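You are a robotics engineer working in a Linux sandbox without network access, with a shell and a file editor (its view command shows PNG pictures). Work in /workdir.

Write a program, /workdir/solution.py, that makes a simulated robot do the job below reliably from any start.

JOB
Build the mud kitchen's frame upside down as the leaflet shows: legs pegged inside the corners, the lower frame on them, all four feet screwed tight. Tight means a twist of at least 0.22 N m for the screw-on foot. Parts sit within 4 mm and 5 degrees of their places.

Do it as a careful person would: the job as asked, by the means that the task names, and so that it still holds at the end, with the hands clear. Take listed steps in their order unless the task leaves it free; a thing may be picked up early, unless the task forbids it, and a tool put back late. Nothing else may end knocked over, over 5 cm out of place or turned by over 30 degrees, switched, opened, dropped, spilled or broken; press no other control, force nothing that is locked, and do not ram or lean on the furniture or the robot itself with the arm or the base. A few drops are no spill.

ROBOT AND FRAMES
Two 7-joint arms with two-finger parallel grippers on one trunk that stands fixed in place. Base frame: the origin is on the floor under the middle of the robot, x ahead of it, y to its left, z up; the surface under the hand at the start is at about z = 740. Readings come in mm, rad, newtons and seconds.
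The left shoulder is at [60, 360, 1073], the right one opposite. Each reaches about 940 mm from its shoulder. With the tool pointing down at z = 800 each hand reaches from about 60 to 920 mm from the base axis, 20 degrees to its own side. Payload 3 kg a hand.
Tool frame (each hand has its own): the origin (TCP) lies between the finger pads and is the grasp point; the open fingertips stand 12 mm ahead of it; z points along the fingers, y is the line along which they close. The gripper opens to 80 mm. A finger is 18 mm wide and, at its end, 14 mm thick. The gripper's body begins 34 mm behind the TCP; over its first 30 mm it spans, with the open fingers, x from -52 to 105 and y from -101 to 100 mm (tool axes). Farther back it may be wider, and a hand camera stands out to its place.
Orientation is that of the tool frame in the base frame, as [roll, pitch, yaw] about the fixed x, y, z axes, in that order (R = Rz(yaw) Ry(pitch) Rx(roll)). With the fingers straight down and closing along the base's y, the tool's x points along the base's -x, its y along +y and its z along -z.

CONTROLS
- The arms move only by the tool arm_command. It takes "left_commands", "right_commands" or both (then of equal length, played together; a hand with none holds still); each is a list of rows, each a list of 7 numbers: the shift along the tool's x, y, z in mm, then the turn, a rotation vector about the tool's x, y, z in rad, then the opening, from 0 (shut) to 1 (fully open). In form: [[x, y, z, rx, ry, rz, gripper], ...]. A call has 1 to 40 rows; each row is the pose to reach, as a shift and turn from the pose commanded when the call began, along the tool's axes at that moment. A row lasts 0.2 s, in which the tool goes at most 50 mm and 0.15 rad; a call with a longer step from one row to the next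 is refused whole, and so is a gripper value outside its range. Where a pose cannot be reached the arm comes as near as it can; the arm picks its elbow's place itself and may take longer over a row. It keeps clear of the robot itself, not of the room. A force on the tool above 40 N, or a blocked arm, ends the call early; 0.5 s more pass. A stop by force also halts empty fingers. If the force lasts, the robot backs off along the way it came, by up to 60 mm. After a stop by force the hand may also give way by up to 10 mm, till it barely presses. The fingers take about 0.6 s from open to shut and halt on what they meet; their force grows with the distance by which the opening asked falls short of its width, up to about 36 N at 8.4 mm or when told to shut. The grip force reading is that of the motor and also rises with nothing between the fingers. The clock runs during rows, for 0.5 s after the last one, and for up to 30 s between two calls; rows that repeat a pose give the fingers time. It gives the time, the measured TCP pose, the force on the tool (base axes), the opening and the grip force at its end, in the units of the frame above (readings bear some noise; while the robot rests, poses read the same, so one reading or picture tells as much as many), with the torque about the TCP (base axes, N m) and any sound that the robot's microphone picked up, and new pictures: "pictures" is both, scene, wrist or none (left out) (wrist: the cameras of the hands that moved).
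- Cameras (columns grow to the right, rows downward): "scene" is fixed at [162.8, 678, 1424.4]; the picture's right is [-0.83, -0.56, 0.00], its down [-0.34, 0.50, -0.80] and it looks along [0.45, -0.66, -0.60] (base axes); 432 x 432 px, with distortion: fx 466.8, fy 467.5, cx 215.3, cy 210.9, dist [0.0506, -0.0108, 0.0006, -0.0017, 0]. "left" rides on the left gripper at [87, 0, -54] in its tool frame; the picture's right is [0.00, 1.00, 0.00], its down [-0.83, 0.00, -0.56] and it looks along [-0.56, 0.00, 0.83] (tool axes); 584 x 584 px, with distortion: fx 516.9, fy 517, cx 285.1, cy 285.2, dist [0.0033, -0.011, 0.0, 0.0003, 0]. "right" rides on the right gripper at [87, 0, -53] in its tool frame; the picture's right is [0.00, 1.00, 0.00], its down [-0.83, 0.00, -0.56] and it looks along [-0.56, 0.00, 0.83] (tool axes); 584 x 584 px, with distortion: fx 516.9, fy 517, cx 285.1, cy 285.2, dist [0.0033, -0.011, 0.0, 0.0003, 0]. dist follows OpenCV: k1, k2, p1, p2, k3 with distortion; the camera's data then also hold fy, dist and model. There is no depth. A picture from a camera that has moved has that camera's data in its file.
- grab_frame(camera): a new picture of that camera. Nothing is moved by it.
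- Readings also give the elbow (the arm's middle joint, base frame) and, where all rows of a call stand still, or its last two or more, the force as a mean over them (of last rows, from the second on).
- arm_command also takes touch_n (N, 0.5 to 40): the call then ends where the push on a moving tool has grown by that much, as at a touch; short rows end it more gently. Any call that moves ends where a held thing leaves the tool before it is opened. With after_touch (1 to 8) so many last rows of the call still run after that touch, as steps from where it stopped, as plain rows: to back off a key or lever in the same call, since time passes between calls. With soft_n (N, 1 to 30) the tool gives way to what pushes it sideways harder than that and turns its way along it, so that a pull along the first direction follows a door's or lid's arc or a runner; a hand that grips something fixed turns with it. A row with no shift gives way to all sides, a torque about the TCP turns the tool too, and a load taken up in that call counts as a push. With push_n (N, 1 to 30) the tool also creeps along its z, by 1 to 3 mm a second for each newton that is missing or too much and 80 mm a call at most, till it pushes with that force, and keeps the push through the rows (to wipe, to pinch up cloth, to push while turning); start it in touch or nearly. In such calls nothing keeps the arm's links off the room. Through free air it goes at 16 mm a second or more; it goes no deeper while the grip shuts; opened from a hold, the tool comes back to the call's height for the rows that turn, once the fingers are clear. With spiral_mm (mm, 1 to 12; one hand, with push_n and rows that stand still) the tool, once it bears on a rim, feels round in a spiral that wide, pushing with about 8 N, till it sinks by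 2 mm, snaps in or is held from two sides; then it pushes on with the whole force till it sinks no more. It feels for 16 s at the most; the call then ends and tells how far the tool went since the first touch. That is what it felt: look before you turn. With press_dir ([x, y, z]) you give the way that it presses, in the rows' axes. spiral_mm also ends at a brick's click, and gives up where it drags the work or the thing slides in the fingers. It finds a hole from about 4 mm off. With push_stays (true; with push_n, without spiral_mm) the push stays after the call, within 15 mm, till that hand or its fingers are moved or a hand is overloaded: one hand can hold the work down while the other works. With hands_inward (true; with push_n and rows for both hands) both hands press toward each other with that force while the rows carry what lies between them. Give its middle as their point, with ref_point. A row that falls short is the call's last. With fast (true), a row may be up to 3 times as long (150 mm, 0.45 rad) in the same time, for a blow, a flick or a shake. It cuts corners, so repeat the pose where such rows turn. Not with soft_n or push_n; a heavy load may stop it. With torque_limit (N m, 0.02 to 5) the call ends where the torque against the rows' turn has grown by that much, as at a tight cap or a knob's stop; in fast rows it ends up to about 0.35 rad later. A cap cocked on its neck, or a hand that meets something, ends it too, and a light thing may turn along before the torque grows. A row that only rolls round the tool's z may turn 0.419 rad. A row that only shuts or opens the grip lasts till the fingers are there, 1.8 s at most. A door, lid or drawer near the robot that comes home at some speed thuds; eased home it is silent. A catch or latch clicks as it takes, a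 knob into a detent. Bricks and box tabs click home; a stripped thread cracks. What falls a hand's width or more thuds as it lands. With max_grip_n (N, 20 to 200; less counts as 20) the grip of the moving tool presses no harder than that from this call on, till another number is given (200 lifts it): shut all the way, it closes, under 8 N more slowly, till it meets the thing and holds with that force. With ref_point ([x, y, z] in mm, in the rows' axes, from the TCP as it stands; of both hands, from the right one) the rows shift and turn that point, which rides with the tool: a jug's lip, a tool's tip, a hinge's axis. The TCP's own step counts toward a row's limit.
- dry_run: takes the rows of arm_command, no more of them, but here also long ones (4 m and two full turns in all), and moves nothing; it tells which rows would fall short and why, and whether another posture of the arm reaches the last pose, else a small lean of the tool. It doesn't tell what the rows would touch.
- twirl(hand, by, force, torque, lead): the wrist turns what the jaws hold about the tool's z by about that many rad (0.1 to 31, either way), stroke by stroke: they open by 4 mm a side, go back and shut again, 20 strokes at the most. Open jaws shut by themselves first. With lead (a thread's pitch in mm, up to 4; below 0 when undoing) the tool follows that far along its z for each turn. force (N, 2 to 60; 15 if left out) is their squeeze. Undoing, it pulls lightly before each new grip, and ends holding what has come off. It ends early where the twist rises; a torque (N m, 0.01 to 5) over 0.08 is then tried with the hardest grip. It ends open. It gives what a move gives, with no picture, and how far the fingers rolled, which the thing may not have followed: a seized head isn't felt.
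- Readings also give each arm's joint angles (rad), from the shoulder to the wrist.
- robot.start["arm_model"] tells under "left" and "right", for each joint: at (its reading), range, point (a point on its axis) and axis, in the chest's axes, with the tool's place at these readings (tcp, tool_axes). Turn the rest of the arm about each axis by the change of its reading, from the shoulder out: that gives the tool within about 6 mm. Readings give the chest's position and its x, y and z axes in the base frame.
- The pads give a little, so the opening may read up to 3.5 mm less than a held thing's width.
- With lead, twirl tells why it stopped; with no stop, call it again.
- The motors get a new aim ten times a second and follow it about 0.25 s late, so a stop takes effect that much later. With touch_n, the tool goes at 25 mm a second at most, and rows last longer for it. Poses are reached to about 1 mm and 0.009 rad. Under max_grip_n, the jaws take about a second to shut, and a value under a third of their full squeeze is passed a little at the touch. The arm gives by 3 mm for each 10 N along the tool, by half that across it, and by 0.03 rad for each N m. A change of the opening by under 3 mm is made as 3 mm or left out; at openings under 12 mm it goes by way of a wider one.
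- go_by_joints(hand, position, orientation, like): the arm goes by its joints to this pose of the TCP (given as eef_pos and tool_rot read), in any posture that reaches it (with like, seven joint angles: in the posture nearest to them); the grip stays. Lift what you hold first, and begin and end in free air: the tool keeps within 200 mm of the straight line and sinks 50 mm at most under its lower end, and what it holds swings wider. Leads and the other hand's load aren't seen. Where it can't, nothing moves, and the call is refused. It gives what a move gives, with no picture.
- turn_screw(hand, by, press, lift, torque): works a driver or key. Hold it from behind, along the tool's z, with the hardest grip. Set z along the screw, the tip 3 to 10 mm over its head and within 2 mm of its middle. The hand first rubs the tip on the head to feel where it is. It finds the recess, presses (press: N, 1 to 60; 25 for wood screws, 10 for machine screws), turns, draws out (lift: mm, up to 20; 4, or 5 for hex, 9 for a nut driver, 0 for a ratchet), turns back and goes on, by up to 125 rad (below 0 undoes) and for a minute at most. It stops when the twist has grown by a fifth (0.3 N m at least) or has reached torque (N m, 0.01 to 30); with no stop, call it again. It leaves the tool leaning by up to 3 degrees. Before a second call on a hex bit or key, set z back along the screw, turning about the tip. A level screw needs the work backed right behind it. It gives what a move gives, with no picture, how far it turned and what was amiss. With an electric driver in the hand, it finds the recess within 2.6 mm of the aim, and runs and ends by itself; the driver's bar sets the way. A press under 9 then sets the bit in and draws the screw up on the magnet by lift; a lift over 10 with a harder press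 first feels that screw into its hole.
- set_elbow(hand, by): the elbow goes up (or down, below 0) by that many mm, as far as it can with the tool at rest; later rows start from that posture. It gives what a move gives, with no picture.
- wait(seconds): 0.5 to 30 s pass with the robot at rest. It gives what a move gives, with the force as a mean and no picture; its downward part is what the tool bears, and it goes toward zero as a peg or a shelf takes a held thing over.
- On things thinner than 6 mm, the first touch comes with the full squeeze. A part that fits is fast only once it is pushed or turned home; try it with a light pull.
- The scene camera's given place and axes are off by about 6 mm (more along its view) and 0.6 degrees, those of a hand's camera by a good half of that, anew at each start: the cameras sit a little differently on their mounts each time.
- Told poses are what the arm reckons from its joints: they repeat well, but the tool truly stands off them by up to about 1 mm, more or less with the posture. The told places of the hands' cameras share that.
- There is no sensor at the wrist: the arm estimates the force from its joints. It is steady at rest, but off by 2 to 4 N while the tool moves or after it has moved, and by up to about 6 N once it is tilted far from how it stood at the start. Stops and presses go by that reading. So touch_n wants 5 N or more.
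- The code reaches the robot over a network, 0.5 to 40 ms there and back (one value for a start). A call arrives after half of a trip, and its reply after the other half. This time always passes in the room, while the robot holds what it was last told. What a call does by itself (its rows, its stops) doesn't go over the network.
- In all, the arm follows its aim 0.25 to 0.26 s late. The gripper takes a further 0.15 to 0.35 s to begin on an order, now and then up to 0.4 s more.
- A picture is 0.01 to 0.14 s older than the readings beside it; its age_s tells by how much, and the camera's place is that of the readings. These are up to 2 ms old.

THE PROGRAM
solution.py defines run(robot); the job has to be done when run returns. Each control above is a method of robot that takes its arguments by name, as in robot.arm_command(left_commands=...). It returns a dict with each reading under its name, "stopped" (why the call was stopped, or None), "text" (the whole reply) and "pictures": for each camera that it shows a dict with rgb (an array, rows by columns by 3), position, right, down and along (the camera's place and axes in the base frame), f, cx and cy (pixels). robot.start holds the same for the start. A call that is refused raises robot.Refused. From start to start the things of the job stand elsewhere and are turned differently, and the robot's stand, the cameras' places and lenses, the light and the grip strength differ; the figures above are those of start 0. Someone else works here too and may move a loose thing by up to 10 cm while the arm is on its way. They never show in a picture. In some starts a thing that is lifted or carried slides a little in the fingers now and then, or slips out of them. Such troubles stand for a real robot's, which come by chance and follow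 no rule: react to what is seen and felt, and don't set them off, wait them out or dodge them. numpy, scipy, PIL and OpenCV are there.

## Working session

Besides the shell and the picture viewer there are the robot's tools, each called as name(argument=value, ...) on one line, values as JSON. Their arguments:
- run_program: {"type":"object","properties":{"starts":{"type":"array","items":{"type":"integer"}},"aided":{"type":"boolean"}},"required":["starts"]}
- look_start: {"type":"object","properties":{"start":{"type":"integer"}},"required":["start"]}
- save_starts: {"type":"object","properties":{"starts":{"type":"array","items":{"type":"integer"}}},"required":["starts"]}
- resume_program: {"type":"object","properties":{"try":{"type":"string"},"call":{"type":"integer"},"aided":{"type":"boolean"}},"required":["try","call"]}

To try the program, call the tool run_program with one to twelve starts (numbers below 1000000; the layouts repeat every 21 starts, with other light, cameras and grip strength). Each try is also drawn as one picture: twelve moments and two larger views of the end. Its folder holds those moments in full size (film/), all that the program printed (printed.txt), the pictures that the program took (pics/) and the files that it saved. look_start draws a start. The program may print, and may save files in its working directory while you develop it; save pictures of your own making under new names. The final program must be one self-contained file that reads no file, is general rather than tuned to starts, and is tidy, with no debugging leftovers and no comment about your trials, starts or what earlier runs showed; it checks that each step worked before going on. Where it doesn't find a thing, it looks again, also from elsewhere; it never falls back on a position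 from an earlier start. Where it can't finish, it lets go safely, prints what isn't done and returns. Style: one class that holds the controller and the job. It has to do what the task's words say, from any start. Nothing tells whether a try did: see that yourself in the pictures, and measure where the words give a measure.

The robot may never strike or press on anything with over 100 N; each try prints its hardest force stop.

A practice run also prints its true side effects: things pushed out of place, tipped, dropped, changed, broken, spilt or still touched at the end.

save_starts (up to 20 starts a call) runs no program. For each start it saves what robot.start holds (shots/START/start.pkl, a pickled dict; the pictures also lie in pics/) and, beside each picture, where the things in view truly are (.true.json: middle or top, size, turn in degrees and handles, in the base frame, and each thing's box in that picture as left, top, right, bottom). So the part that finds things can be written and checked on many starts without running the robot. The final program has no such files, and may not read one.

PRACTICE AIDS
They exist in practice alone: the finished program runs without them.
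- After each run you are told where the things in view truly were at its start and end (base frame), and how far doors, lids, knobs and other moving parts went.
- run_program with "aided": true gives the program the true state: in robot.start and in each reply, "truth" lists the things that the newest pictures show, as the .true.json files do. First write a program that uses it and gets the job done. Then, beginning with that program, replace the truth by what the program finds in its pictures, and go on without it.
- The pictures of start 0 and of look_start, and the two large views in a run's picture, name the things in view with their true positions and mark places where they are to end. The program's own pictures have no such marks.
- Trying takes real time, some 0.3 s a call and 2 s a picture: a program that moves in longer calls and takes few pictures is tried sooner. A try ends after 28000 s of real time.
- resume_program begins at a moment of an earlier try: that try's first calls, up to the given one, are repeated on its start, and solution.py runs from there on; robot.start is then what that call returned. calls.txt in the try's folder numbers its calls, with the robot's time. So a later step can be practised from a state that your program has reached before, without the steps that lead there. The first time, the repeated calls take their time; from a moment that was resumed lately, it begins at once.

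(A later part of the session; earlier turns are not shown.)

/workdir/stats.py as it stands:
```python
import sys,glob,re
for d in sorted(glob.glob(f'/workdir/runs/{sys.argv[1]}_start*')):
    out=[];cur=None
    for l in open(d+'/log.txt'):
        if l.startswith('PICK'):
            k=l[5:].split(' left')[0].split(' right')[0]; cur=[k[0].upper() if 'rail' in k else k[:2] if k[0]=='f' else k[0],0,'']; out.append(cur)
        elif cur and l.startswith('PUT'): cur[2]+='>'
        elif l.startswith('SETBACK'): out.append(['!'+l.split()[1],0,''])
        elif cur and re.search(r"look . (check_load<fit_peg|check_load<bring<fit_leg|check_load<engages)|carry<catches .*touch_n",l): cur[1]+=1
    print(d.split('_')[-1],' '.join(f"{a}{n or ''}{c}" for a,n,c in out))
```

run_program(starts=[21,26,31,32,33,34,35,36,37,38,39,40], aided=true)

```text
start 21: the program ran to its end; ended at 1174 s after 701 calls; force stops 0; side effects: none; picture: runs/028_start21/film.png
truly, at the start (base frame, mm): upturned top frame middle [685.0, -171.0, 773.0], turned -80.0 degrees; pine leg middle [697.0, 98.0, 839.0], turned -18.0 degrees; red locking peg middle [474.0, 74.0, 751.0], turned -4.0 degrees; pine leg middle [781.0, -468.0, 839.0], turned -64.0 degrees; red locking peg middle [475.0, -414.0, 751.0], turned -15.0 degrees; pine leg middle [510.0, -527.0, 839.0], turned -164.0 degrees; red locking peg middle [499.0, -314.0, 751.0], turned -13.0 degrees; pine leg middle [545.0, 367.0, 839.0], turned -10.0 degrees; red locking peg middle [536.0, 115.0, 751.0], turned -11.0 degrees; long lower rail middle [639.0, 277.0, 749.0], turned 0.0 degrees; short lower rail middle [536.0, 217.0, 749.0], turned -176.0 degrees; long lower rail middle [594.0, -588.0, 749.0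], turned 0.0 degrees; short lower rail middle [582.0, -675.0, 749.0], turned 2.0 degrees; screw-on foot middle [655.0, -490.0, 750.0], turned 143.0 degrees; screw-on foot middle [486.0, -231.0, 750.0], turned -150.0 degrees
truly, at the end (base frame, mm): upturned top frame middle [642.0, -126.0, 773.0], turned -91.0 degrees; red locking peg middle [557.0, 42.0, 780.0], turned 171.0 degrees; pine leg middle [727.0, -277.0, 850.0], turned -93.0 degrees; red locking peg middle [550.0, -291.0, 780.0], turned 170.0 degrees; pine leg middle [549.0, -273.0, 850.0], turned -93.0 degrees; red locking peg middle [727.0, -295.0, 780.0], turned 170.0 degrees; pine leg middle [557.0, 24.0, 850.0], turned -94.0 degrees; red locking peg middle [734.0, 38.0, 780.0], turned 171.0 degrees; long lower rail middle [554.0, -123.0, 929.0], turned 89.0 degrees; short lower rail middle [646.0, 22.0, 929.0], turned 178.0 degrees; long lower rail middle [731.0, -128.0, 929.0], turned 89.0 degrees; short lower rail middle [638.0, -274.0, 929.0], turned -2.0 degrees; screw-on foot middle [727.0, -277.0, 948.0], turned -50.0 degrees; screw-on foot middle [549.0, -273.0, 948.0], turned 179.0 degrees; screw-on foot middle [557.0, 24.0, 948.0], turned 88.0 degrees
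setback: the fingers met something on the way to the long rail
done
seated 16 clock 1174 real 1767

start 26: the program ran to its end; ended at 1343 s after 814 calls; force stops 0; side effects: none; picture: runs/028_start26/film.png
truly, at the start (base frame, mm): upturned top frame middle [616.0, 4.0, 773.0], turned 74.0 degrees; pine leg middle [833.0, 133.0, 839.0], turned 92.0 degrees; red locking peg middle [460.0, 293.0, 751.0], turned -11.0 degrees; pine leg middle [693.0, -303.0, 839.0], turned 42.0 degrees; red locking peg middle [476.0, -285.0, 751.0], turned -46.0 degrees; pine leg middle [822.0, -305.0, 839.0], turned -89.0 degrees; red locking peg middle [557.0, -277.0, 751.0], turned -32.0 degrees; pine leg middle [859.0, 64.0, 839.0], turned 141.0 degrees; red locking peg middle [546.0, 275.0, 751.0], turned -34.0 degrees; long lower rail middle [773.0, 452.0, 749.0], turned 1.0 degrees; short lower rail middle [540.0, 387.0, 749.0], turned -6.0 degrees; long lower rail middle [612.0, -446.0, 749.0], turned 175.0 degrees; short lower rail middle [563.0, -379.0, 749.0], turned -3.0 degrees; screw-on foot middle [855.0, 274.0, 750.0], turned 101.0 degrees; screw-on foot middle [818.0, -155.0, 750.0], turned -172.0 degrees; screw-on foot middle [838.0, -95.0, 750.0], turned 170.0 degrees
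truly, at the end (base frame, mm): upturned top frame middle [615.0, 3.0, 773.0], turned 74.0 degrees; pine leg middle [570.0, 170.0, 849.0], turned -107.0 degrees; red locking peg middle [575.0, 188.0, 780.0], turned 155.0 degrees; pine leg middle [490.0, -115.0, 850.0], turned 72.0 degrees; red locking peg middle [485.0, -133.0, 780.0], turned 155.0 degrees; pine leg middle [660.0, -164.0, 850.0], turned -108.0 degrees; red locking peg middle [655.0, -181.0, 780.0], turned 156.0 degrees; pine leg middle [741.0, 122.0, 849.0], turned 72.0 degrees; red locking peg middle [745.0, 139.0, 780.0], turned 155.0 degrees; long lower rail middle [530.0, 27.0, 929.0], turned -106.0 degrees; short lower rail middle [656.0, 146.0, 929.0], turned -16.0 degrees; long lower rail middle [701.0, -22.0, 929.0], turned 74.0 degrees; short lower rail middle [575.0, -140.0, 929.0], turned -16.0 degrees; screw-on foot middle [741.0, 122.0, 948.0], turned 138.0 degrees; screw-on foot middle [660.0, -164.0, 948.0], turned 27.0 degrees; screw-on foot middle [490.0, -116.0, 948.0], turned 74.0 degrees
setback: the foot isn't between the fingers as it should be
setback: the short rail isn't between the fingers as it should be
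setback: the foot isn't between the fingers as it should be
done
seated 16 clock 1342 real 2139

start 31: the program ran to its end; ended at 1164 s after 711 calls; force stops 0; side effects: none; picture: runs/028_start31/film.png
truly, at the start (base frame, mm): upturned top frame middle [575.0, -150.0, 773.0], turned -90.0 degrees; pine leg middle [704.0, 68.0, 839.0], turned -159.0 degrees; red locking peg middle [433.0, 106.0, 751.0], turned -25.0 degrees; pine leg middle [766.0, -347.0, 839.0], turned -162.0 degrees; red locking peg middle [405.0, -416.0, 751.0], turned 0.0 degrees; pine leg middle [744.0, -146.0, 839.0], turned 101.0 degrees; red locking peg middle [589.0, -405.0, 751.0], turned 16.0 degrees; pine leg middle [559.0, 370.0, 839.0], turned -85.0 degrees; red locking peg middle [497.0, 174.0, 751.0], turned -2.0 degrees; long lower rail middle [721.0, 297.0, 749.0], turned -104.0 degrees; short lower rail middle [517.0, 278.0, 749.0], turned 11.0 degrees; long lower rail middle [641.0, -658.0, 749.0], turned 152.0 degrees; short lower rail middle [514.0, -519.0, 749.0], turned -8.0 degrees; screw-on foot middle [418.0, 17.0, 750.0], turned -2.0 degrees; screw-on foot middle [861.0, -496.0, 750.0], turned 109.0 degrees; screw-on foot middle [774.0, -289.0, 750.0], turned 61.0 degrees
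truly, at the end (base frame, mm): upturned top frame middle [580.0, -143.0, 773.0], turned -100.0 degrees; pine leg middle [640.0, -305.0, 849.0], turned -103.0 degrees; red locking peg middle [463.0, -292.0, 780.0], turned 0.0 degrees; pine leg middle [466.0, -273.0, 850.0], turned 77.0 degrees; red locking peg middle [636.0, -323.0, 780.0], turned -1.0 degrees; pine leg middle [519.0, 19.0, 849.0], turned -103.0 degrees; red locking peg middle [697.0, 5.0, 780.0], turned -1.0 degrees; long lower rail middle [492.0, -128.0, 929.0], turned 80.0 degrees; short lower rail middle [606.0, 3.0, 929.0], turned -10.0 degrees; long lower rail middle [667.0, -158.0, 929.0], turned -100.0 degrees; short lower rail middle [553.0, -289.0, 929.0], turned -10.0 degrees; screw-on foot middle [519.0, 19.0, 948.0], turned 12.0 degrees; screw-on foot middle [640.0, -305.0, 948.0], turned -92.0 degrees; screw-on foot middle [466.0, -273.0, 948.0], turned -37.0 degrees
done
seated 16 clock 1164 real 1885

start 32: the program ran to its end; ended at 2115 s after 1319 calls; force stops 0; side effects: none; picture: runs/028_start32/film.png
truly, at the start (base frame, mm): upturned top frame middle [580.0, -71.0, 773.0], turned -95.0 degrees; pine leg middle [565.0, 192.0, 839.0], turned 50.0 degrees; red locking peg middle [431.0, 203.0, 751.0], turned -17.0 degrees; pine leg middle [817.0, -51.0, 839.0], turned -178.0 degrees; red locking peg middle [418.0, -352.0, 751.0], turned -24.0 degrees; pine leg middle [709.0, -307.0, 839.0], turned 112.0 degrees; red locking peg middle [487.0, -364.0, 751.0], turned -26.0 degrees; pine leg middle [802.0, 72.0, 839.0], turned 168.0 degrees; red locking peg middle [507.0, 278.0, 751.0], turned 6.0 degrees; long lower rail middle [565.0,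 371.0, 749.0], turned -1.0 degrees; short lower rail middle [833.0, 220.0, 749.0], turned 25.0 degrees; long lower rail middle [534.0, -508.0, 749.0], turned -6.0 degrees; short lower rail middle [614.0, -441.0, 749.0], turned -2.0 degrees; screw-on foot middle [667.0, 478.0, 750.0], turned -84.0 degrees; screw-on foot middle [764.0, -511.0, 750.0], turned 78.0 degrees; screw-on foot middle [764.0, -304.0, 750.0], turned 78.0 degrees
truly, at the end (base frame, mm): upturned top frame middle [581.0, -70.0, 773.0], turned -95.0 degrees; pine leg middle [506.0, 86.0, 849.0], turned 83.0 degrees; red locking peg middle [508.0, 104.0, 780.0], turned 3.0 degrees; pine leg middle [655.0, -225.0, 849.0], turned -97.0 degrees; red locking peg middle [478.0, -228.0, 780.0], turned 166.0 degrees; pine leg middle [479.0, -210.0, 850.0], turned 83.0 degrees; red locking peg middle [653.0, -243.0, 780.0], turned 4.0 degrees; pine leg middle [682.0, 70.0, 850.0], turned 83.0 degrees; red locking peg middle [684.0, 88.0, 780.0], turned 3.0 degrees; long lower rail middle [492.0, -63.0, 929.0], turned -95.0 degrees; short lower rail middle [594.0, 78.0, 929.0], turned -5.0 degrees; long lower rail middle [669.0, -76.0, 929.0], turned 85.0 degrees; short lower rail middle [568.0, -217.0, 929.0], turned -5.0 degrees; screw-on foot middle [506.0, 86.0, 948.0], turned -81.0 degrees; screw-on foot middle [479.0, -210.0, 948.0], turned -86.0 degrees; screw-on foot middle [655.0, -225.0, 948.0], turned -132.0 degrees
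setback: the peg isn't between the fingers as it should be
setback: the foot doesn't catch on its stud
setback: the left hand didn't get through
setback: the foot doesn't catch on its stud
setback: the foot doesn't catch on its stud
done
seated 16 clock 2114 real 2813

start 33: the program ran to its end; ended at 1164 s after 704 calls; force stops 0; side effects: none; picture: runs/028_start33/film.png
truly, at the start (base frame, mm): upturned top frame middle [595.0, -13.0, 773.0], turned -66.0 degrees; pine leg middle [777.0, 368.0, 839.0], turned -143.0 degrees; red locking peg middle [484.0, 270.0, 751.0], turned -28.0 degrees; pine leg middle [832.0, 13.0, 839.0], turned -19.0 degrees; red locking peg middle [445.0, -299.0, 751.0], turned -12.0 degrees; pine leg middle [870.0, -300.0, 839.0], turned -105.0 degrees; red locking peg middle [548.0, -293.0, 751.0], turned -12.0 degrees; pine leg middle [799.0, 299.0, 839.0], turned 169.0 degrees; red locking peg middle [573.0, 275.0, 751.0], turned -7.0 degrees; long lower rail middle [598.0, 471.0, 749.0], turned 10.0 degrees; short lower rail middle [581.0, 373.0, 749.0], turned -11.0 degrees; long lower rail middle [823.0, -523.0, 749.0], turned -160.0 degrees; short lower rail middle [638.0, -377.0, 749.0], turned -5.0 degrees; screw-on foot middle [829.0, 72.0, 750.0], turned 89.0 degrees; screw-on foot middle [651.0, -301.0, 750.0], turned -127.0 degrees; screw-on foot middle [823.0, -409.0, 750.0], turned 37.0 degrees
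truly, at the end (base frame, mm): upturned top frame middle [601.0, -2.0, 773.0], turned -90.0 degrees; pine leg middle [512.0, 147.0, 850.0], turned 88.0 degrees; red locking peg middle [513.0, 164.0, 780.0], turned 9.0 degrees; pine leg middle [513.0, -150.0, 850.0], turned -92.0 degrees; red locking peg middle [513.0, -168.0, 780.0], turned 9.0 degrees; pine leg middle [690.0, -150.0, 850.0], turned -92.0 degrees; red locking peg middle [690.0, -168.0, 780.0], turned 9.0 degrees; pine leg middle [689.0, 147.0, 850.0], turned -92.0 degrees; red locking peg middle [689.0, 165.0, 780.0], turned 171.0 degrees; long lower rail middle [513.0, -1.0, 929.0], turned 90.0 degrees; short lower rail middle [601.0, 147.0, 929.0], turned 0.0 degrees; long lower rail middle [690.0, 0.0, 929.0], turned -90.0 degrees; short lower rail middle [601.0, -150.0, 929.0], turned 0.0 degrees; screw-on foot middle [689.0, 147.0, 948.0], turned 160.0 degrees; screw-on foot middle [514.0, -150.0, 948.0], turned 57.0 degrees; screw-on foot middle [690.0, -150.0, 948.0], turned -175.0 degrees
setback: the foot isn't between the fingers as it should be
done
seated 16 clock 1164 real 1795

start 34: the program ran to its end; ended at 1391 s after 876 calls; force stops 0; side effects: none; picture: runs/028_start34/film.png
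truly, at the start (base frame, mm): upturned top frame middle [625.0, 50.0, 773.0], turned -90.0 degrees; pine leg middle [806.0, 195.0, 839.0], turned -98.0 degrees; red locking peg middle [474.0, 369.0, 751.0], turned 3.0 degrees; pine leg middle [796.0, -12.0, 839.0], turned -157.0 degrees; red locking peg middle [460.0, -193.0, 751.0], turned -10.0 degrees; pine leg middle [700.0, -223.0, 839.0], turned 75.0 degrees; red locking peg middle [636.0, -204.0, 751.0], turned 10.0 degrees; pine leg middle [712.0, 267.0, 839.0], turned -42.0 degrees; red locking peg middle [452.0, 225.0, 751.0], turned -18.0 degrees; long lower rail middle [673.0, 512.0, 749.0], turned -16.0 degrees; short lower rail middle [708.0, 388.0, 749.0], turned 11.0 degrees; long lower rail middle [618.0, -383.0, 749.0], turned -3.0 degrees; short lower rail middle [565.0, -322.0, 749.0], turned 1.0 degrees; screw-on foot middle [824.0, 87.0, 750.0], turned 6.0 degrees; screw-on foot middle [840.0, -198.0, 750.0], turned -39.0 degrees; screw-on foot middle [821.0, -92.0, 750.0], turned -102.0 degrees
truly, at the end (base frame, mm): upturned top frame middle [639.0, 39.0, 773.0], turned -101.0 degrees; pine leg middle [753.0, 169.0, 850.0], turned -102.0 degrees; red locking peg middle [583.0, 219.0, 780.0], turned -1.0 degrees; pine leg middle [525.0, -90.0, 850.0], turned -103.0 degrees; red locking peg middle [522.0, -108.0, 780.0], turned 161.0 degrees; pine leg middle [698.0, -124.0, 850.0], turned 77.0 degrees; red locking peg middle [695.0, -141.0, 780.0], turned 160.0 degrees; pine leg middle [579.0, 201.0, 850.0], turned -101.0 degrees; red locking peg middle [757.0, 187.0, 780.0], turned 160.0 degrees; long lower rail middle [552.0, 54.0, 929.0], turned -101.0 degrees; short lower rail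 middle [667.0, 185.0, 929.0], turned -11.0 degrees; long lower rail middle [726.0, 23.0, 929.0], turned -100.0 degrees; screw-on foot middle [753.0, 169.0, 948.0], turned 59.0 degrees; screw-on foot middle [698.0, -124.0, 948.0], turned 84.0 degrees
setback: the peg isn't between the fingers as it should be
setback: the short rail doesn't go all the way down
done
seated 16 clock 1391 real 2152

start 35: the program ran to its end; ended at 1112 s after 685 calls; force stops 0; side effects: none; picture: runs/028_start35/film.png
truly, at the start (base frame, mm): upturned top frame middle [620.0, -64.0, 773.0], turned -84.0 degrees; pine leg middle [819.0, 94.0, 839.0], turned 19.0 degrees; red locking peg middle [477.0, 238.0, 751.0], turned -35.0 degrees; pine leg middle [804.0, -312.0, 839.0], turned 101.0 degrees; red locking peg middle [488.0, -332.0, 751.0], turned -15.0 degrees; pine leg middle [938.0, -306.0, 839.0], turned -131.0 degrees; red locking peg middle [611.0, -332.0, 751.0], turned -21.0 degrees; pine leg middle [809.0, 175.0, 839.0], turned -88.0 degrees; red locking peg middle [590.0, 222.0, 751.0], turned -18.0 degrees; long lower rail middle [610.0, 379.0, 749.0], turned -1.0 degrees; short lower rail middle [676.0, 313.0, 749.0], turned 3.0 degrees; long lower rail middle [574.0, -560.0, 749.0], turned 28.0 degrees; short lower rail middle [543.0, -405.0, 749.0], turned 180.0 degrees; screw-on foot middle [639.0, 486.0, 750.0], turned 115.0 degrees; screw-on foot middle [816.0, -199.0, 750.0], turned -132.0 degrees; screw-on foot middle [687.0, -305.0, 750.0], turned -127.0 degrees
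truly, at the end (base frame, mm): upturned top frame middle [600.0, -59.0, 773.0], turned -100.0 degrees; red locking peg middle [542.0, 121.0, 780.0], turned -2.0 degrees; pine leg middle [487.0, -189.0, 850.0], turned 78.0 degrees; red locking peg middle [484.0, -207.0, 780.0], turned 161.0 degrees; pine leg middle [661.0, -221.0, 850.0], turned 78.0 degrees; red locking peg middle [657.0, -238.0, 780.0], turned -1.0 degrees; pine leg middle [538.0, 103.0, 850.0], turned -102.0 degrees; red locking peg middle [717.0, 90.0, 780.0], turned -1.0 degrees; short lower rail middle [625.0, 86.0, 929.0], turned -10.0 degrees; long lower rail middle [687.0, -75.0, 929.0], turned 80.0 degrees; short lower rail middle [574.0, -205.0, 929.0], turned 170.0 degrees; screw-on foot middle [712.0, 72.0, 948.0], turned 155.0 degrees; screw-on foot middle [661.0, -221.0, 949.0], turned 95.0 degrees
done
seated 16 clock 1112 real 1832

start 36: the program ran to its end; ended at 900 s after 581 calls; force stops 0; side effects: none; picture: runs/028_start36/film.png
truly, at the start (base frame, mm): upturned top frame middle [633.0, -114.0, 773.0], turned -94.0 degrees; pine leg middle [555.0, 334.0, 839.0], turned -81.0 degrees; pine leg middle [725.0, -342.0, 839.0], turned 163.0 degrees; red locking peg middle [459.0, -420.0, 751.0], turned -11.0 degrees; pine leg middle [834.0, -382.0, 839.0], turned -118.0 degrees; red locking peg middle [503.0, -360.0, 751.0], turned -10.0 degrees; pine leg middle [804.0, 61.0, 839.0], turned -168.0 degrees; red locking peg middle [558.0, 135.0, 751.0], turned -4.0 degrees; long lower rail middle [820.0, 332.0, 749.0], turned 2.0 degrees; short lower rail middle [669.0, 231.0, 749.0], turned 167.0 degrees; long lower rail middle [639.0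, -542.0, 749.0], turned 179.0 degrees; short lower rail middle [589.0, -651.0, 749.0], turned 29.0 degrees; screw-on foot middle [847.0, 217.0, 750.0], turned 89.0 degrees; screw-on foot middle [446.0, -102.0, 750.0], turned -42.0 degrees; screw-on foot middle [739.0, -466.0, 750.0], turned 94.0 degrees; screw-on foot middle [694.0, 128.0, 750.0], turned -115.0 degrees
truly, at the end (base frame, mm): upturned top frame middle [632.0, -113.0, 773.0], turned -94.0 degrees; pine leg middle [663.0, 291.0, 755.0], turned -159.0 degrees; red locking peg middle [465.0, 186.0, 751.0], turned 5.0 degrees; pine leg middle [535.0, -256.0, 849.0], turned 86.0 degrees; red locking peg middle [459.0, -420.0, 751.0], turned -11.0 degrees; pine leg middle [711.0, -268.0, 849.0], turned 86.0 degrees; red locking peg middle [503.0, -360.0, 751.0], turned -10.0 degrees; pine leg middle [731.0, 29.0, 849.0], turned 86.0 degrees; red locking peg middle [558.0, 135.0, 751.0], turned -4.0 degrees; long lower rail middle [823.0, 332.0, 749.0], turned 2.0 degrees; short lower rail middle [669.0, 231.0, 749.0], turned 167.0 degrees; long lower rail middle [639.0, -542.0, 749.0], turned 179.0 degrees; short lower rail middle [589.0, -651.0, 749.0], turned 29.0 degrees; screw-on foot middle [809.0, 210.0, 750.0], turned 89.0 degrees; screw-on foot middle [446.0, -102.0, 750.0], turned -42.0 degrees; screw-on foot middle [739.0, -466.0, 750.0], turned 94.0 degrees
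setback: a foot isn't where it was
setback: the leg isn't between the fingers as it should be
setback: no leg can be taken
setback: no leg can be taken
setback: no leg can be taken
setback: no leg can be taken
setback: no leg can be taken
setback: no leg can be taken
setback: no leg can be taken
setback: no leg can be taken
setback: no leg can be taken
setback: no leg can be taken
setback: no leg can be taken
setback: no leg can be taken
setback: no leg can be taken
not done: 1 of 4 for 'leg', 4 of 4 for 'peg', 2 of 2 for 'long rail', 2 of 2 for 'short rail', 4 of 4 for 'foot'
seated 3 clock 900 real 1001

start 37: the program ran to its end; ended at 1086 s after 730 calls; force stops 0; side effects: none; picture: runs/028_start37/film.png
truly, at the start (base frame, mm): upturned top frame middle [579.0, -84.0, 773.0], turned -95.0 degrees; pine leg middle [487.0, 146.0, 839.0], turned -52.0 degrees; red locking peg middle [402.0, 199.0, 751.0], turned -11.0 degrees; pine leg middle [537.0, -528.0, 839.0], turned -151.0 degrees; red locking peg middle [407.0, -264.0, 751.0], turned -25.0 degrees; pine leg middle [476.0, -542.0, 839.0], turned -22.0 degrees; red locking peg middle [512.0, -336.0, 751.0], turned -29.0 degrees; pine leg middle [825.0, 302.0, 839.0], turned 153.0 degrees; red locking peg middle [573.0, 202.0, 751.0], turned 15.0 degrees; long lower rail middle [551.0, 335.0, 749.0], turned 3.0 degrees; short lower rail middle [509.0, 477.0, 749.0], turned -145.0 degrees; long lower rail middle [785.0, -400.0, 749.0], turned -94.0 degrees; short lower rail middle [577.0, -459.0, 749.0], turned -8.0 degrees; screw-on foot middle [781.0, 57.0, 750.0], turned -97.0 degrees; screw-on foot middle [389.0, -142.0, 750.0], turned 89.0 degrees; screw-on foot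 middle [617.0, -397.0, 750.0], turned 89.0 degrees
truly, at the end (base frame, mm): upturned top frame middle [578.0, -84.0, 773.0], turned -95.0 degrees; pine leg middle [503.0, 71.0, 849.0], turned -95.0 degrees; red locking peg middle [503.0, 89.0, 780.0], turned 166.0 degrees; pine leg middle [655.0, -239.0, 849.0], turned -95.0 degrees; red locking peg middle [477.0, -242.0, 780.0], turned 166.0 degrees; pine leg middle [478.0, -225.0, 849.0], turned 85.0 degrees; red locking peg middle [653.0, -257.0, 780.0], turned 4.0 degrees; pine leg middle [679.0, 56.0, 849.0], turned 85.0 degrees; red locking peg middle [680.0, 74.0, 780.0], turned 4.0 degrees; long lower rail middle [538.0, 320.0, 755.0], turned -2.0 degrees; short lower rail middle [509.0, 477.0, 749.0], turned -145.0 degrees; long lower rail middle [668.0, -91.0, 929.0], turned -95.0 degrees; short lower rail middle [577.0, -459.0, 749.0], turned -8.0 degrees; screw-on foot middle [751.0, 210.0, 750.0], turned -128.0 degrees; screw-on foot middle [389.0, -142.0, 750.0], turned 89.0 degrees; screw-on foot middle [617.0, -397.0, 750.0], turned 89.0 degrees
setback: the long rail isn't between the fingers as it should be
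setback: no long rail can be taken
setback: no long rail can be taken
setback: no long rail can be taken
setback: no long rail can be taken
setback: no long rail can be taken
setback: no long rail can be taken
setback: no long rail can be taken
setback: no long rail can be taken
setback: no long rail can be taken
setback: no long rail can be taken
setback: no long rail can be taken
setback: no long rail can be taken
setback: no long rail can be taken
setback: no long rail can be taken
not done: 1 of 2 for 'long rail', 2 of 2 for 'short rail', 4 of 4 for 'foot'
seated 9 clock 1086 real 1112

start 38: the program ran to its end; ended at 1446 s after 905 calls; force stops 0; side effects: none; picture: runs/028_start38/film.png
truly, at the start (base frame, mm): upturned top frame middle [649.0, -60.0, 773.0], turned -162.0 degrees; pine leg middle [785.0, 159.0, 839.0], turned 147.0 degrees; red locking peg middle [474.0, 202.0, 751.0], turned -24.0 degrees; pine leg middle [729.0, -295.0, 839.0], turned 132.0 degrees; red locking peg middle [488.0, -331.0, 751.0], turned -5.0 degrees; pine leg middle [691.0, -623.0, 839.0], turned 92.0 degrees; red locking peg middle [550.0, -383.0, 751.0], turned -12.0 degrees; pine leg middle [636.0, 146.0, 839.0], turned -2.0 degrees; red locking peg middle [565.0, 181.0, 751.0], turned 17.0 degrees; long lower rail middle [652.0, 401.0, 749.0], turned -170.0 degrees; short lower rail middle [558.0, 321.0, 749.0], turned -1.0 degrees; long lower rail middle [680.0, -573.0, 749.0], turned -1.0 degrees; short lower rail middle [535.0, -486.0, 749.0], turned 4.0 degrees; screw-on foot middle [636.0, 234.0, 750.0], turned 67.0 degrees; screw-on foot middle [641.0, -346.0, 750.0], turned -95.0 degrees; screw-on foot middle [551.0, -294.0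, 750.0], turned 25.0 degrees
truly, at the end (base frame, mm): upturned top frame middle [601.0, -62.0, 773.0], turned -80.0 degrees; pine leg middle [714.0, -192.0, 850.0], turned 98.0 degrees; red locking peg middle [543.0, -241.0, 780.0], turned 19.0 degrees; pine leg middle [540.0, -223.0, 850.0], turned 98.0 degrees; red locking peg middle [718.0, -210.0, 780.0], turned -178.0 degrees; red locking peg middle [658.0, 118.0, 780.0], turned -179.0 degrees; long lower rail middle [687.0, -47.0, 929.0], turned -80.0 degrees; long lower rail middle [514.0, -76.0, 929.0], turned 100.0 degrees; short lower rail middle [627.0, -208.0, 929.0], turned -170.0 degrees; screw-on foot middle [714.0, -192.0, 948.0], turned 121.0 degrees; screw-on foot middle [540.0, -223.0, 948.0], turned -175.0 degrees; screw-on foot middle [662.0, 100.0, 948.0], turned 110.0 degrees
setback: the peg isn't between the fingers as it should be
setback: the long rail isn't between the fingers as it should be
setback: the foot doesn't get tight
done
seated 16 clock 1446 real 2218

start 39: the program ran to its end; ended at 1190 s after 727 calls; force stops 0; side effects: none; picture: runs/028_start39/film.png
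truly, at the start (base frame, mm): upturned top frame middle [646.0, -115.0, 773.0], turned 177.0 degrees; pine leg middle [625.0, 225.0, 839.0], turned -84.0 degrees; red locking peg middle [470.0, 214.0, 751.0], turned -51.0 degrees; pine leg middle [620.0, -335.0, 839.0], turned -133.0 degrees; red locking peg middle [451.0, -326.0, 751.0], turned -8.0 degrees; pine leg middle [850.0, -289.0, 839.0], turned 129.0 degrees; red locking peg middle [541.0, -306.0, 751.0], turned -3.0 degrees; pine leg middle [714.0, 107.0, 839.0], turned 76.0 degrees; red locking peg middle [540.0, 127.0, 751.0], turned -21.0 degrees; long lower rail middle [784.0, 232.0, 749.0], turned 95.0 degrees; short lower rail middle [608.0, 361.0, 749.0], turned 88.0 degrees; long lower rail middle [766.0, -600.0, 749.0], turned -168.0 degrees; short lower rail middle [682.0, -480.0, 749.0], turned 19.0 degrees; screw-on foot middle [476.0, 409.0, 750.0], turned -130.0 degrees; screw-on foot middle [817.0, -356.0, 750.0], turned -65.0 degrees; screw-on foot middle [735.0, -312.0, 750.0], turned -115.0 degrees
truly, at the end (base frame, mm): upturned top frame middle [579.0, -43.0, 773.0], turned 98.0 degrees; pine leg middle [470.0, 91.0, 849.0], turned -84.0 degrees; red locking peg middle [467.0, 110.0, 780.0], turned 179.0 degrees; pine leg middle [513.0, -202.0, 850.0], turned -84.0 degrees; red locking peg middle [516.0, -220.0, 780.0], turned -180.0 degrees; pine leg middle [687.0, -177.0, 849.0], turned 97.0 degrees; red locking peg middle [691.0, -194.0, 780.0], turned -180.0 degrees; pine leg middle [645.0, 117.0, 850.0], turned 96.0 degrees; red locking peg middle [643.0, 135.0, 780.0], turned 17.0 degrees; long lower rail middle [666.0, -29.0, 929.0], turned 99.0 degrees; short lower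 rail middle [557.0, 104.0, 929.0], turned 9.0 degrees; long lower rail middle [491.0, -56.0, 929.0], turned -81.0 degrees; short lower rail middle [600.0, -189.0, 929.0], turned 9.0 degrees; screw-on foot middle [470.0, 92.0, 948.0], turned -118.0 degrees; screw-on foot middle [687.0, -177.0, 948.0], turned 105.0 degrees; screw-on foot middle [513.0, -202.0, 948.0], turned 76.0 degrees
setback: the foot isn't between the fingers as it should be
done
seated 16 clock 1190 real 1931

start 40: the program ran to its end; ended at 1185 s after 742 calls; force stops 0; side effects: none; picture: runs/028_start40/film.png
truly, at the start (base frame, mm): upturned top frame middle [596.0, -38.0, 773.0], turned -133.0 degrees; red locking peg middle [402.0, 245.0, 751.0], turned -13.0 degrees; pine leg middle [727.0, -397.0, 839.0], turned -32.0 degrees; red locking peg middle [400.0, -350.0, 751.0], turned -17.0 degrees; pine leg middle [787.0, -410.0, 839.0], turned 83.0 degrees; red locking peg middle [517.0, -314.0, 751.0], turned -20.0 degrees; pine leg middle [786.0, 265.0, 839.0], turned -82.0 degrees; red locking peg middle [519.0, 247.0, 751.0], turned -4.0 degrees; long lower rail middle [596.0, 390.0, 749.0], turned 1.0 degrees; short lower rail middle [556.0, 331.0, 749.0], turned -2.0 degrees; long lower rail middle [608.0, -556.0, 749.0], turned 157.0 degrees; short lower rail middle [525.0, -434.0, 749.0], turned 1.0 degrees; screw-on foot middle [595.0, -327.0, 750.0], turned -87.0 degrees; screw-on foot middle [668.0, -407.0, 750.0], turned 172.0 degrees; screw-on foot middle [592.0, 223.0, 750.0], turned 115.0 degrees; leaflet middle [946.0, 70.0, 873.0], turned -88.0 degrees
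truly, at the end (base frame, mm): upturned top frame middle [602.0, -6.0, 773.0], turned -91.0 degrees; pine leg middle [516.0, 144.0, 850.0], turned -93.0 degrees; red locking peg middle [516.0, 162.0, 780.0], turned 8.0 degrees; pine leg middle [511.0, -153.0, 849.0], turned 87.0 degrees; red locking peg middle [511.0, -171.0, 780.0], turned 7.0 degrees; pine leg middle [688.0, -156.0, 850.0], turned 87.0 degrees; red locking peg middle [688.0, -174.0, 780.0], turned 171.0 degrees; pine leg middle [693.0, 141.0, 850.0], turned -93.0 degrees; red locking peg middle [693.0, 160.0, 780.0], turned 9.0 degrees; long lower rail middle [514.0, -4.0, 929.0], turned 89.0 degrees; short lower rail middle [604.0, 142.0, 929.0], turned 179.0 degrees; long lower rail middle [690.0, -9.0, 929.0], turned -91.0 degrees; short lower rail middle [600.0, -155.0, 929.0], turned -1.0 degrees; screw-on foot middle [688.0, -157.0, 948.0], turned 3.0 degrees; screw-on foot middle [693.0, 141.0, 948.0], turned 148.0 degrees
setback: the short rail doesn't go all the way down
done
seated 16 clock 1185 real 2024
```

```bash
cd /workdir; python3 stats.py 028; grep -h "left the tool" runs/028_start*/log.txt | cut -c1-150; for d in runs/028_start*; do echo $d $(grep -h TWIST $d/log.txt | awk '{printf "%s ",$2}'); done
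```

```text
start21 fo> fo> fr> l1 l1 l1 l1 p1 p2 p2 p1 L2 L !298 L2 S2 S2 fo1 fo1 fo1 fo1
start26 fo> fo> fo> fo !86 l1 l1 l1 l1 p1 p1 p2 p1 L2 L2 S2 S !399 S2 fo1 fo1 fo !609 fo1 fo1
start31 fo> fo> l> fo> fr> l1 l1 l1 l1 p1 p1 p1 p1 L2 L2 S2 S2 fo1 fo1 fo1 fo1
start32 fo> l> fo> l1 l1 l1 l1 p1 p1 p !204 p1 p1 L2 L2 S2 S2 fo1 fo1 fo1 fo17> !727 fo6> !827 fo17> !1006 fo17> !1185 fo1
start33 fo> fr> l> fo> l1 l1 l1 l1 p1 p1 p1 p1 L2 L2 S2 S2 fo1 fo !456 fo1 fo1 fo1
start34 p !40 l> l> l> fo> fo> l> fo> fr> p> l1 l1 l1 l1 p1 p1 p1 p1 L2 L2 S2 S4 !522 S2 fo1 fo1 fo1 fo1
start35 l> fo> l> fo> fr> l1 l1 l1 l1 p1 p1 p1 p1 L2 L2 S2 S2 fo1 fo1 fo1 fo1
start36 fo> fo> l1 l1 l !103 l1 l !161 !197 !229 !261 !293 !325 !357 !389 !421 !453 !485 !517 !549 !581
start37 l> fo> l1 l1 l1 l1 p1 p2 p1 p1 L !247 L2 !313 !346 !378 !410 !442 !474 !506 !538 !570 !602 !634 !666 !698 !730
start38 l> fo> fo> fr> l1 l1 l1 l1 p1 p1 p !221 p1 p1 L2 L !344 L2 S2 S2 fo1 !586 fo1 fo1 fo1
start39 p> l> fo> fr> l1 l1 l1 l1 p1 p1 p1 p1 L2 L2 S2 S2 fo !396 fo1 fo2 fo1 fo> fo1
start40 fo> fr> l1 l1 l1 l1 p1 p1 p1 p1 L2 L2 S3 S2> !378 S2 fo1 fo1 fo1 fo1
 #399 595s go<bring r n14 p[534.5, -183.2, 1011.4] F[-2.5, -1.0, 2.1] w0.0   STOP row 11 (right hand): the held thing left the tool; the commanded pos
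 #609 968s pick<pick l n3 p[766.6, 347.8, 788.1] F[-0.2, -0.1, 0.8] w0.0   STOP row 3 (left hand): the held thing left the tool; the commanded pose is
 #456 697s pick<pick r n3 p[822.9, -409.0, 789.7] F[-1.6, -0.8, 2.1] w22.7   STOP row 3 (right hand): the held thing left the tool; the commanded pose
 #524 735s free_hands<build l n12 p[680.3, 383.5, 932.1] F[-0.1, 0.4, 1.2] w0.0   STOP row 9 (left hand): the held thing left the tool; the commanded 
 #161 276s pick<pick l n3 p[554.3, 333.3, 940.0] F[-0.2, 1.0, 0.0] w0.0   STOP row 3 (left hand): the held thing left the tool; the commanded pose is 
 #247 389s go<bring l n19 p[463.9, 329.4, 920.7] F[0.8, 0.8, -2.4] w0.0   STOP row 4 (left hand): the held thing left the tool; the commanded pose is 
 #344 517s go<bring l n18 p[736.7, 415.8, 943.5] F[-1.0, -1.0, -0.1] w0.0   STOP row 4 (left hand): the held thing left the tool; the commanded pose i
runs/028_start21 0.07 0.50 0.02 0.33 0.04 0.40 -0.00 0.52
runs/028_start26 -0.18 0.02 -0.04 0.35 0.01 0.33 -0.01 0.29 -0.14 0.05 -0.38 0.05
runs/028_start31 -0.01 0.27 0.02 0.47 -0.06 0.48 -0.08 0.29 -0.07 0.31
runs/028_start32 0.03 0.35 0.11 0.72 -0.09 0.54 -0.05 0.28
runs/028_start33 -0.09 0.37 0.03 0.62 -0.11 0.22 0.08 0.44
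runs/028_start34 0.01 0.79 0.02 0.29 0.08 0.53 0.07 0.54 -0.06 0.61
runs/028_start35 -0.04 0.32 -0.13 0.48 -0.20 0.20 0.02 0.32 -0.02 0.48
runs/028_start36
runs/028_start37
runs/028_start38 -0.05 0.18 -0.01 0.19 -0.06 0.23 -0.04 0.23 -0.02 0.20 -0.03 0.18 -0.09 0.24 0.06 0.50 0.01 0.10 -0.14 0.26 -0.05 0.32
runs/028_start39 -0.21 0.27 0.13 0.45 0.08 0.44 0.19 0.55
runs/028_start40 -0.07 0.17 -0.13 0.26 -0.01 0.33 0.03 0.51 0.09 0.46
```

```bash
cd /workdir; for d in runs/028_start*; do echo $d; grep -h "SETBACK" $d/log.txt | grep -v "can be taken" | cut -c1-160; grep -h "left the tool" $d/log.txt | cut -c1-100; done; grep -h "tighten" runs/028_start*/log.txt | grep "'by'" | sed 's/.*p\[/[/; s/F\[.*}//' | cut -c1-110
```

```text
runs/028_start21
SETBACK 298 the fingers met something on the way to the long rail fit_next>pick>pick
runs/028_start26
SETBACK 86 the foot isn't between the fingers as it should be relocate>pick>pick>check_grip
SETBACK 399 the short rail isn't between the fingers as it should be fit_next>fit_rail>bring>go>check_grip
SETBACK 609 the foot isn't between the fingers as it should be fit_next>pick>pick>check_load>check_grip
 #399 595s go<bring r n14 p[534.5, -183.2, 1011.4] F[-2.5, -1.0, 2.1] w0.0   STOP row 11 (right hand
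 #609 968s pick<pick l n3 p[766.6, 347.8, 788.1] F[-0.2, -0.1, 0.8] w0.0   STOP row 3 (left hand): t
runs/028_start31
runs/028_start32
SETBACK 204 the peg isn't between the fingers as it should be fit_next>pick>pick>check_grip
SETBACK 727 the foot doesn't catch on its stud fit_next>fit_foot
SETBACK 827 the left hand didn't get through fit_next>fit_foot>bring>go
SETBACK 1006 the foot doesn't catch on its stud fit_next>fit_foot
SETBACK 1185 the foot doesn't catch on its stud fit_next>fit_foot
runs/028_start33
SETBACK 456 the foot isn't between the fingers as it should be fit_next>pick>pick>check_load>check_grip
 #456 697s pick<pick r n3 p[822.9, -409.0, 789.7] F[-1.6, -0.8, 2.1] w22.7   STOP row 3 (right hand)
runs/028_start34
SETBACK 40 the peg isn't between the fingers as it should be relocate>pick>pick>check_grip
SETBACK 522 the short rail doesn't go all the way down fit_next>fit_rail
 #524 735s free_hands<build l n12 p[680.3, 383.5, 932.1] F[-0.1, 0.4, 1.2] w0.0   STOP row 9 (left h
runs/028_start35
runs/028_start36
SETBACK 103 a foot isn't where it was fit_next>pick>pick>recheck
SETBACK 161 the leg isn't between the fingers as it should be fit_next>pick>pick>check_load>check_grip
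 #161 276s pick<pick l n3 p[554.3, 333.3, 940.0] F[-0.2, 1.0, 0.0] w0.0   STOP row 3 (left hand): th
runs/028_start37
SETBACK 247 the long rail isn't between the fingers as it should be fit_next>fit_rail>bring>go>check_grip
 #247 389s go<bring l n19 p[463.9, 329.4, 920.7] F[0.8, 0.8, -2.4] w0.0   STOP row 4 (left hand): th
runs/028_start38
SETBACK 221 the peg isn't between the fingers as it should be fit_next>pick>pick>check_grip
SETBACK 344 the long rail isn't between the fingers as it should be fit_next>fit_rail>bring>go>check_grip
SETBACK 586 the foot doesn't get tight finish>tighten
 #344 517s go<bring l n18 p[736.7, 415.8, 943.5] F[-1.0, -1.0, -0.1] w0.0   STOP row 4 (left hand): 
runs/028_start39
SETBACK 396 the foot isn't between the fingers as it should be fit_next>pick>pick>check_grip
runs/028_start40
SETBACK 378 the short rail doesn't go all the way down fit_next>fit_rail
[555.0, 25.5, 952.7]  6.178 STOP the twist at the wrist rose to the torque asked for 
[734.9, 24.0, 953.7]  6.196 STOP the twist at the wrist rose to the torque asked for 
[725.5, -276.8, 952.7]  6.754 STOP the twist at the wrist rose to the torque asked for 
[549.2, -273.0, 953.9]  9.896 STOP the twist at the wrist rose to the torque asked for 
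[489.5, -117.0, 953.2]  6.021 STOP the twist at the wrist rose to the torque asked for 
[488.7, -116.2, 953.2]  0.035 STOP the twist at the wrist rose to the torque asked for 
[740.1, 121.3, 952.6]  6.65 STOP the twist at the wrist rose to the torque asked for 
[570.3, 169.9, 952.9]  5.742 STOP the twist at the wrist rose to the torque asked for 
[659.4, -164.3, 953.6]  6.493 STOP the twist at the wrist rose to the torque asked for 
[659.0, -165.1, 953.4]  0.035 STOP the twist at the wrist rose to the torque asked for 
[692.9, -11.8, 953.2]  6.178 STOP the twist at the wrist rose to the torque asked for 
[693.2, -12.8, 953.3]  0.035 STOP the twist at the wrist rose to the torque asked for 
[639.5, -305.7, 953.3]  6.754 STOP the twist at the wrist rose to the torque asked for 
[519.2, 17.9, 952.9]  6.632 STOP the twist at the wrist rose to the torque asked for 
[465.3, -273.9, 953.2]  5.899 STOP the twist at the wrist rose to the torque asked for 
[478.7, -212.2, 953.4]  5.742 STOP the twist at the wrist rose to the torque asked for 
[655.2, -228.7, 953.1]  6.65 STOP the twist at the wrist rose to the torque asked for 
[507.9, 84.4, 952.6]  6.632 STOP the twist at the wrist rose to the torque asked for 
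[683.5, 69.7, 953.3]  6.196 STOP the twist at the wrist rose to the torque asked for 
[512.6, 147.3, 953.0]  6.178 STOP the twist at the wrist rose to the torque asked for 
[690.0, -149.9, 956.2]  6.632 STOP the twist at the wrist rose to the torque asked for 
[690.3, 147.5, 954.0]  6.178 STOP the twist at the wrist rose to the torque asked for 
[513.8, -150.4, 955.2]  6.178 STOP the twist at the wrist rose to the torque asked for 
[578.5, 202.3, 952.9]  6.912 STOP the twist at the wrist rose to the torque asked for 
[526.1, -91.6, 952.7]  6.178 STOP the twist at the wrist rose to the torque asked for 
[525.8, -91.2, 952.4]  0.017 STOP the twist at the wrist rose to the torque asked for 
[753.5, 168.9, 952.7]  5.742 STOP the twist at the wrist rose to the torque asked for 
[700.1, -123.6, 954.7]  6.37 STOP the twist at the wrist rose to the torque asked for 
[661.5, -220.5, 953.3]  5.917 STOP the twist at the wrist rose to the torque asked for 
[538.1, 103.9, 953.1]  6.196 STOP the twist at the wrist rose to the torque asked for 
[713.1, 72.0, 953.6]  6.178 STOP the twist at the wrist rose to the torque asked for 
[487.0, -190.4, 954.4]  6.178 STOP the twist at the wrist rose to the torque asked for 
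[487.3, -189.5, 954.3]  0.017 STOP the twist at the wrist rose to the torque asked for 
[716.0, -190.4, 953.0]  6.196 STOP the twist at the wrist rose to the torque asked for 
[716.2, -190.6, 952.9]  0.017 STOP the twist at the wrist rose to the torque asked for 
[716.0, -190.5, 953.2]  0.035 STOP the twist at the wrist rose to the torque asked for 
[715.8, -190.4, 953.6]  0.017 STOP the twist at the wrist rose to the torque asked for 
[716.5, -190.0, 955.0]  0.035 STOP the twist at the wrist rose to the torque asked for 
[716.4, -190.3, 955.2]  0.017 STOP the twist at the wrist rose to the torque asked for 
[716.3, -190.4, 955.5]  0.017 STOP the twist at the wrist rose to the torque asked for 
[540.4, -223.2, 953.0]  6.475 STOP the twist at the wrist rose to the torque asked for 
[662.2, 98.3, 951.2]  6.929 STOP the twist at the wrist rose to the torque asked for 
[662.1, 98.3, 951.2]  0.14 STOP the twist at the wrist rose to the torque asked for 
[487.9, 69.0, 954.4]  5.742 STOP the twist at the wrist rose to the torque asked for 
[471.0, 92.7, 952.8]  6.65 STOP the twist at the wrist rose to the torque asked for 
[688.9, -175.3, 953.6]  6.475 STOP the twist at the wrist rose to the torque asked for 
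[646.2, 118.1, 954.1]  6.178 STOP the twist at the wrist rose to the torque asked for 
[512.6, -200.6, 952.9]  6.196 STOP the twist at the wrist rose to the torque asked for 
[688.3, -154.4, 953.7]  6.178 STOP the twist at the wrist rose to the torque asked for 
[688.5, -154.8, 953.7]  0.035 STOP the twist at the wrist rose to the torque asked for 
[510.8, -153.0, 953.1]  6.912 STOP the twist at the wrist rose to the torque asked for 
[688.6, 143.5, 953.5]  6.877 STOP the twist at the wrist rose to the torque asked for 
[516.8, 143.8, 953.2]  5.742 STOP the twist at the wrist rose to the torque asked for 
```

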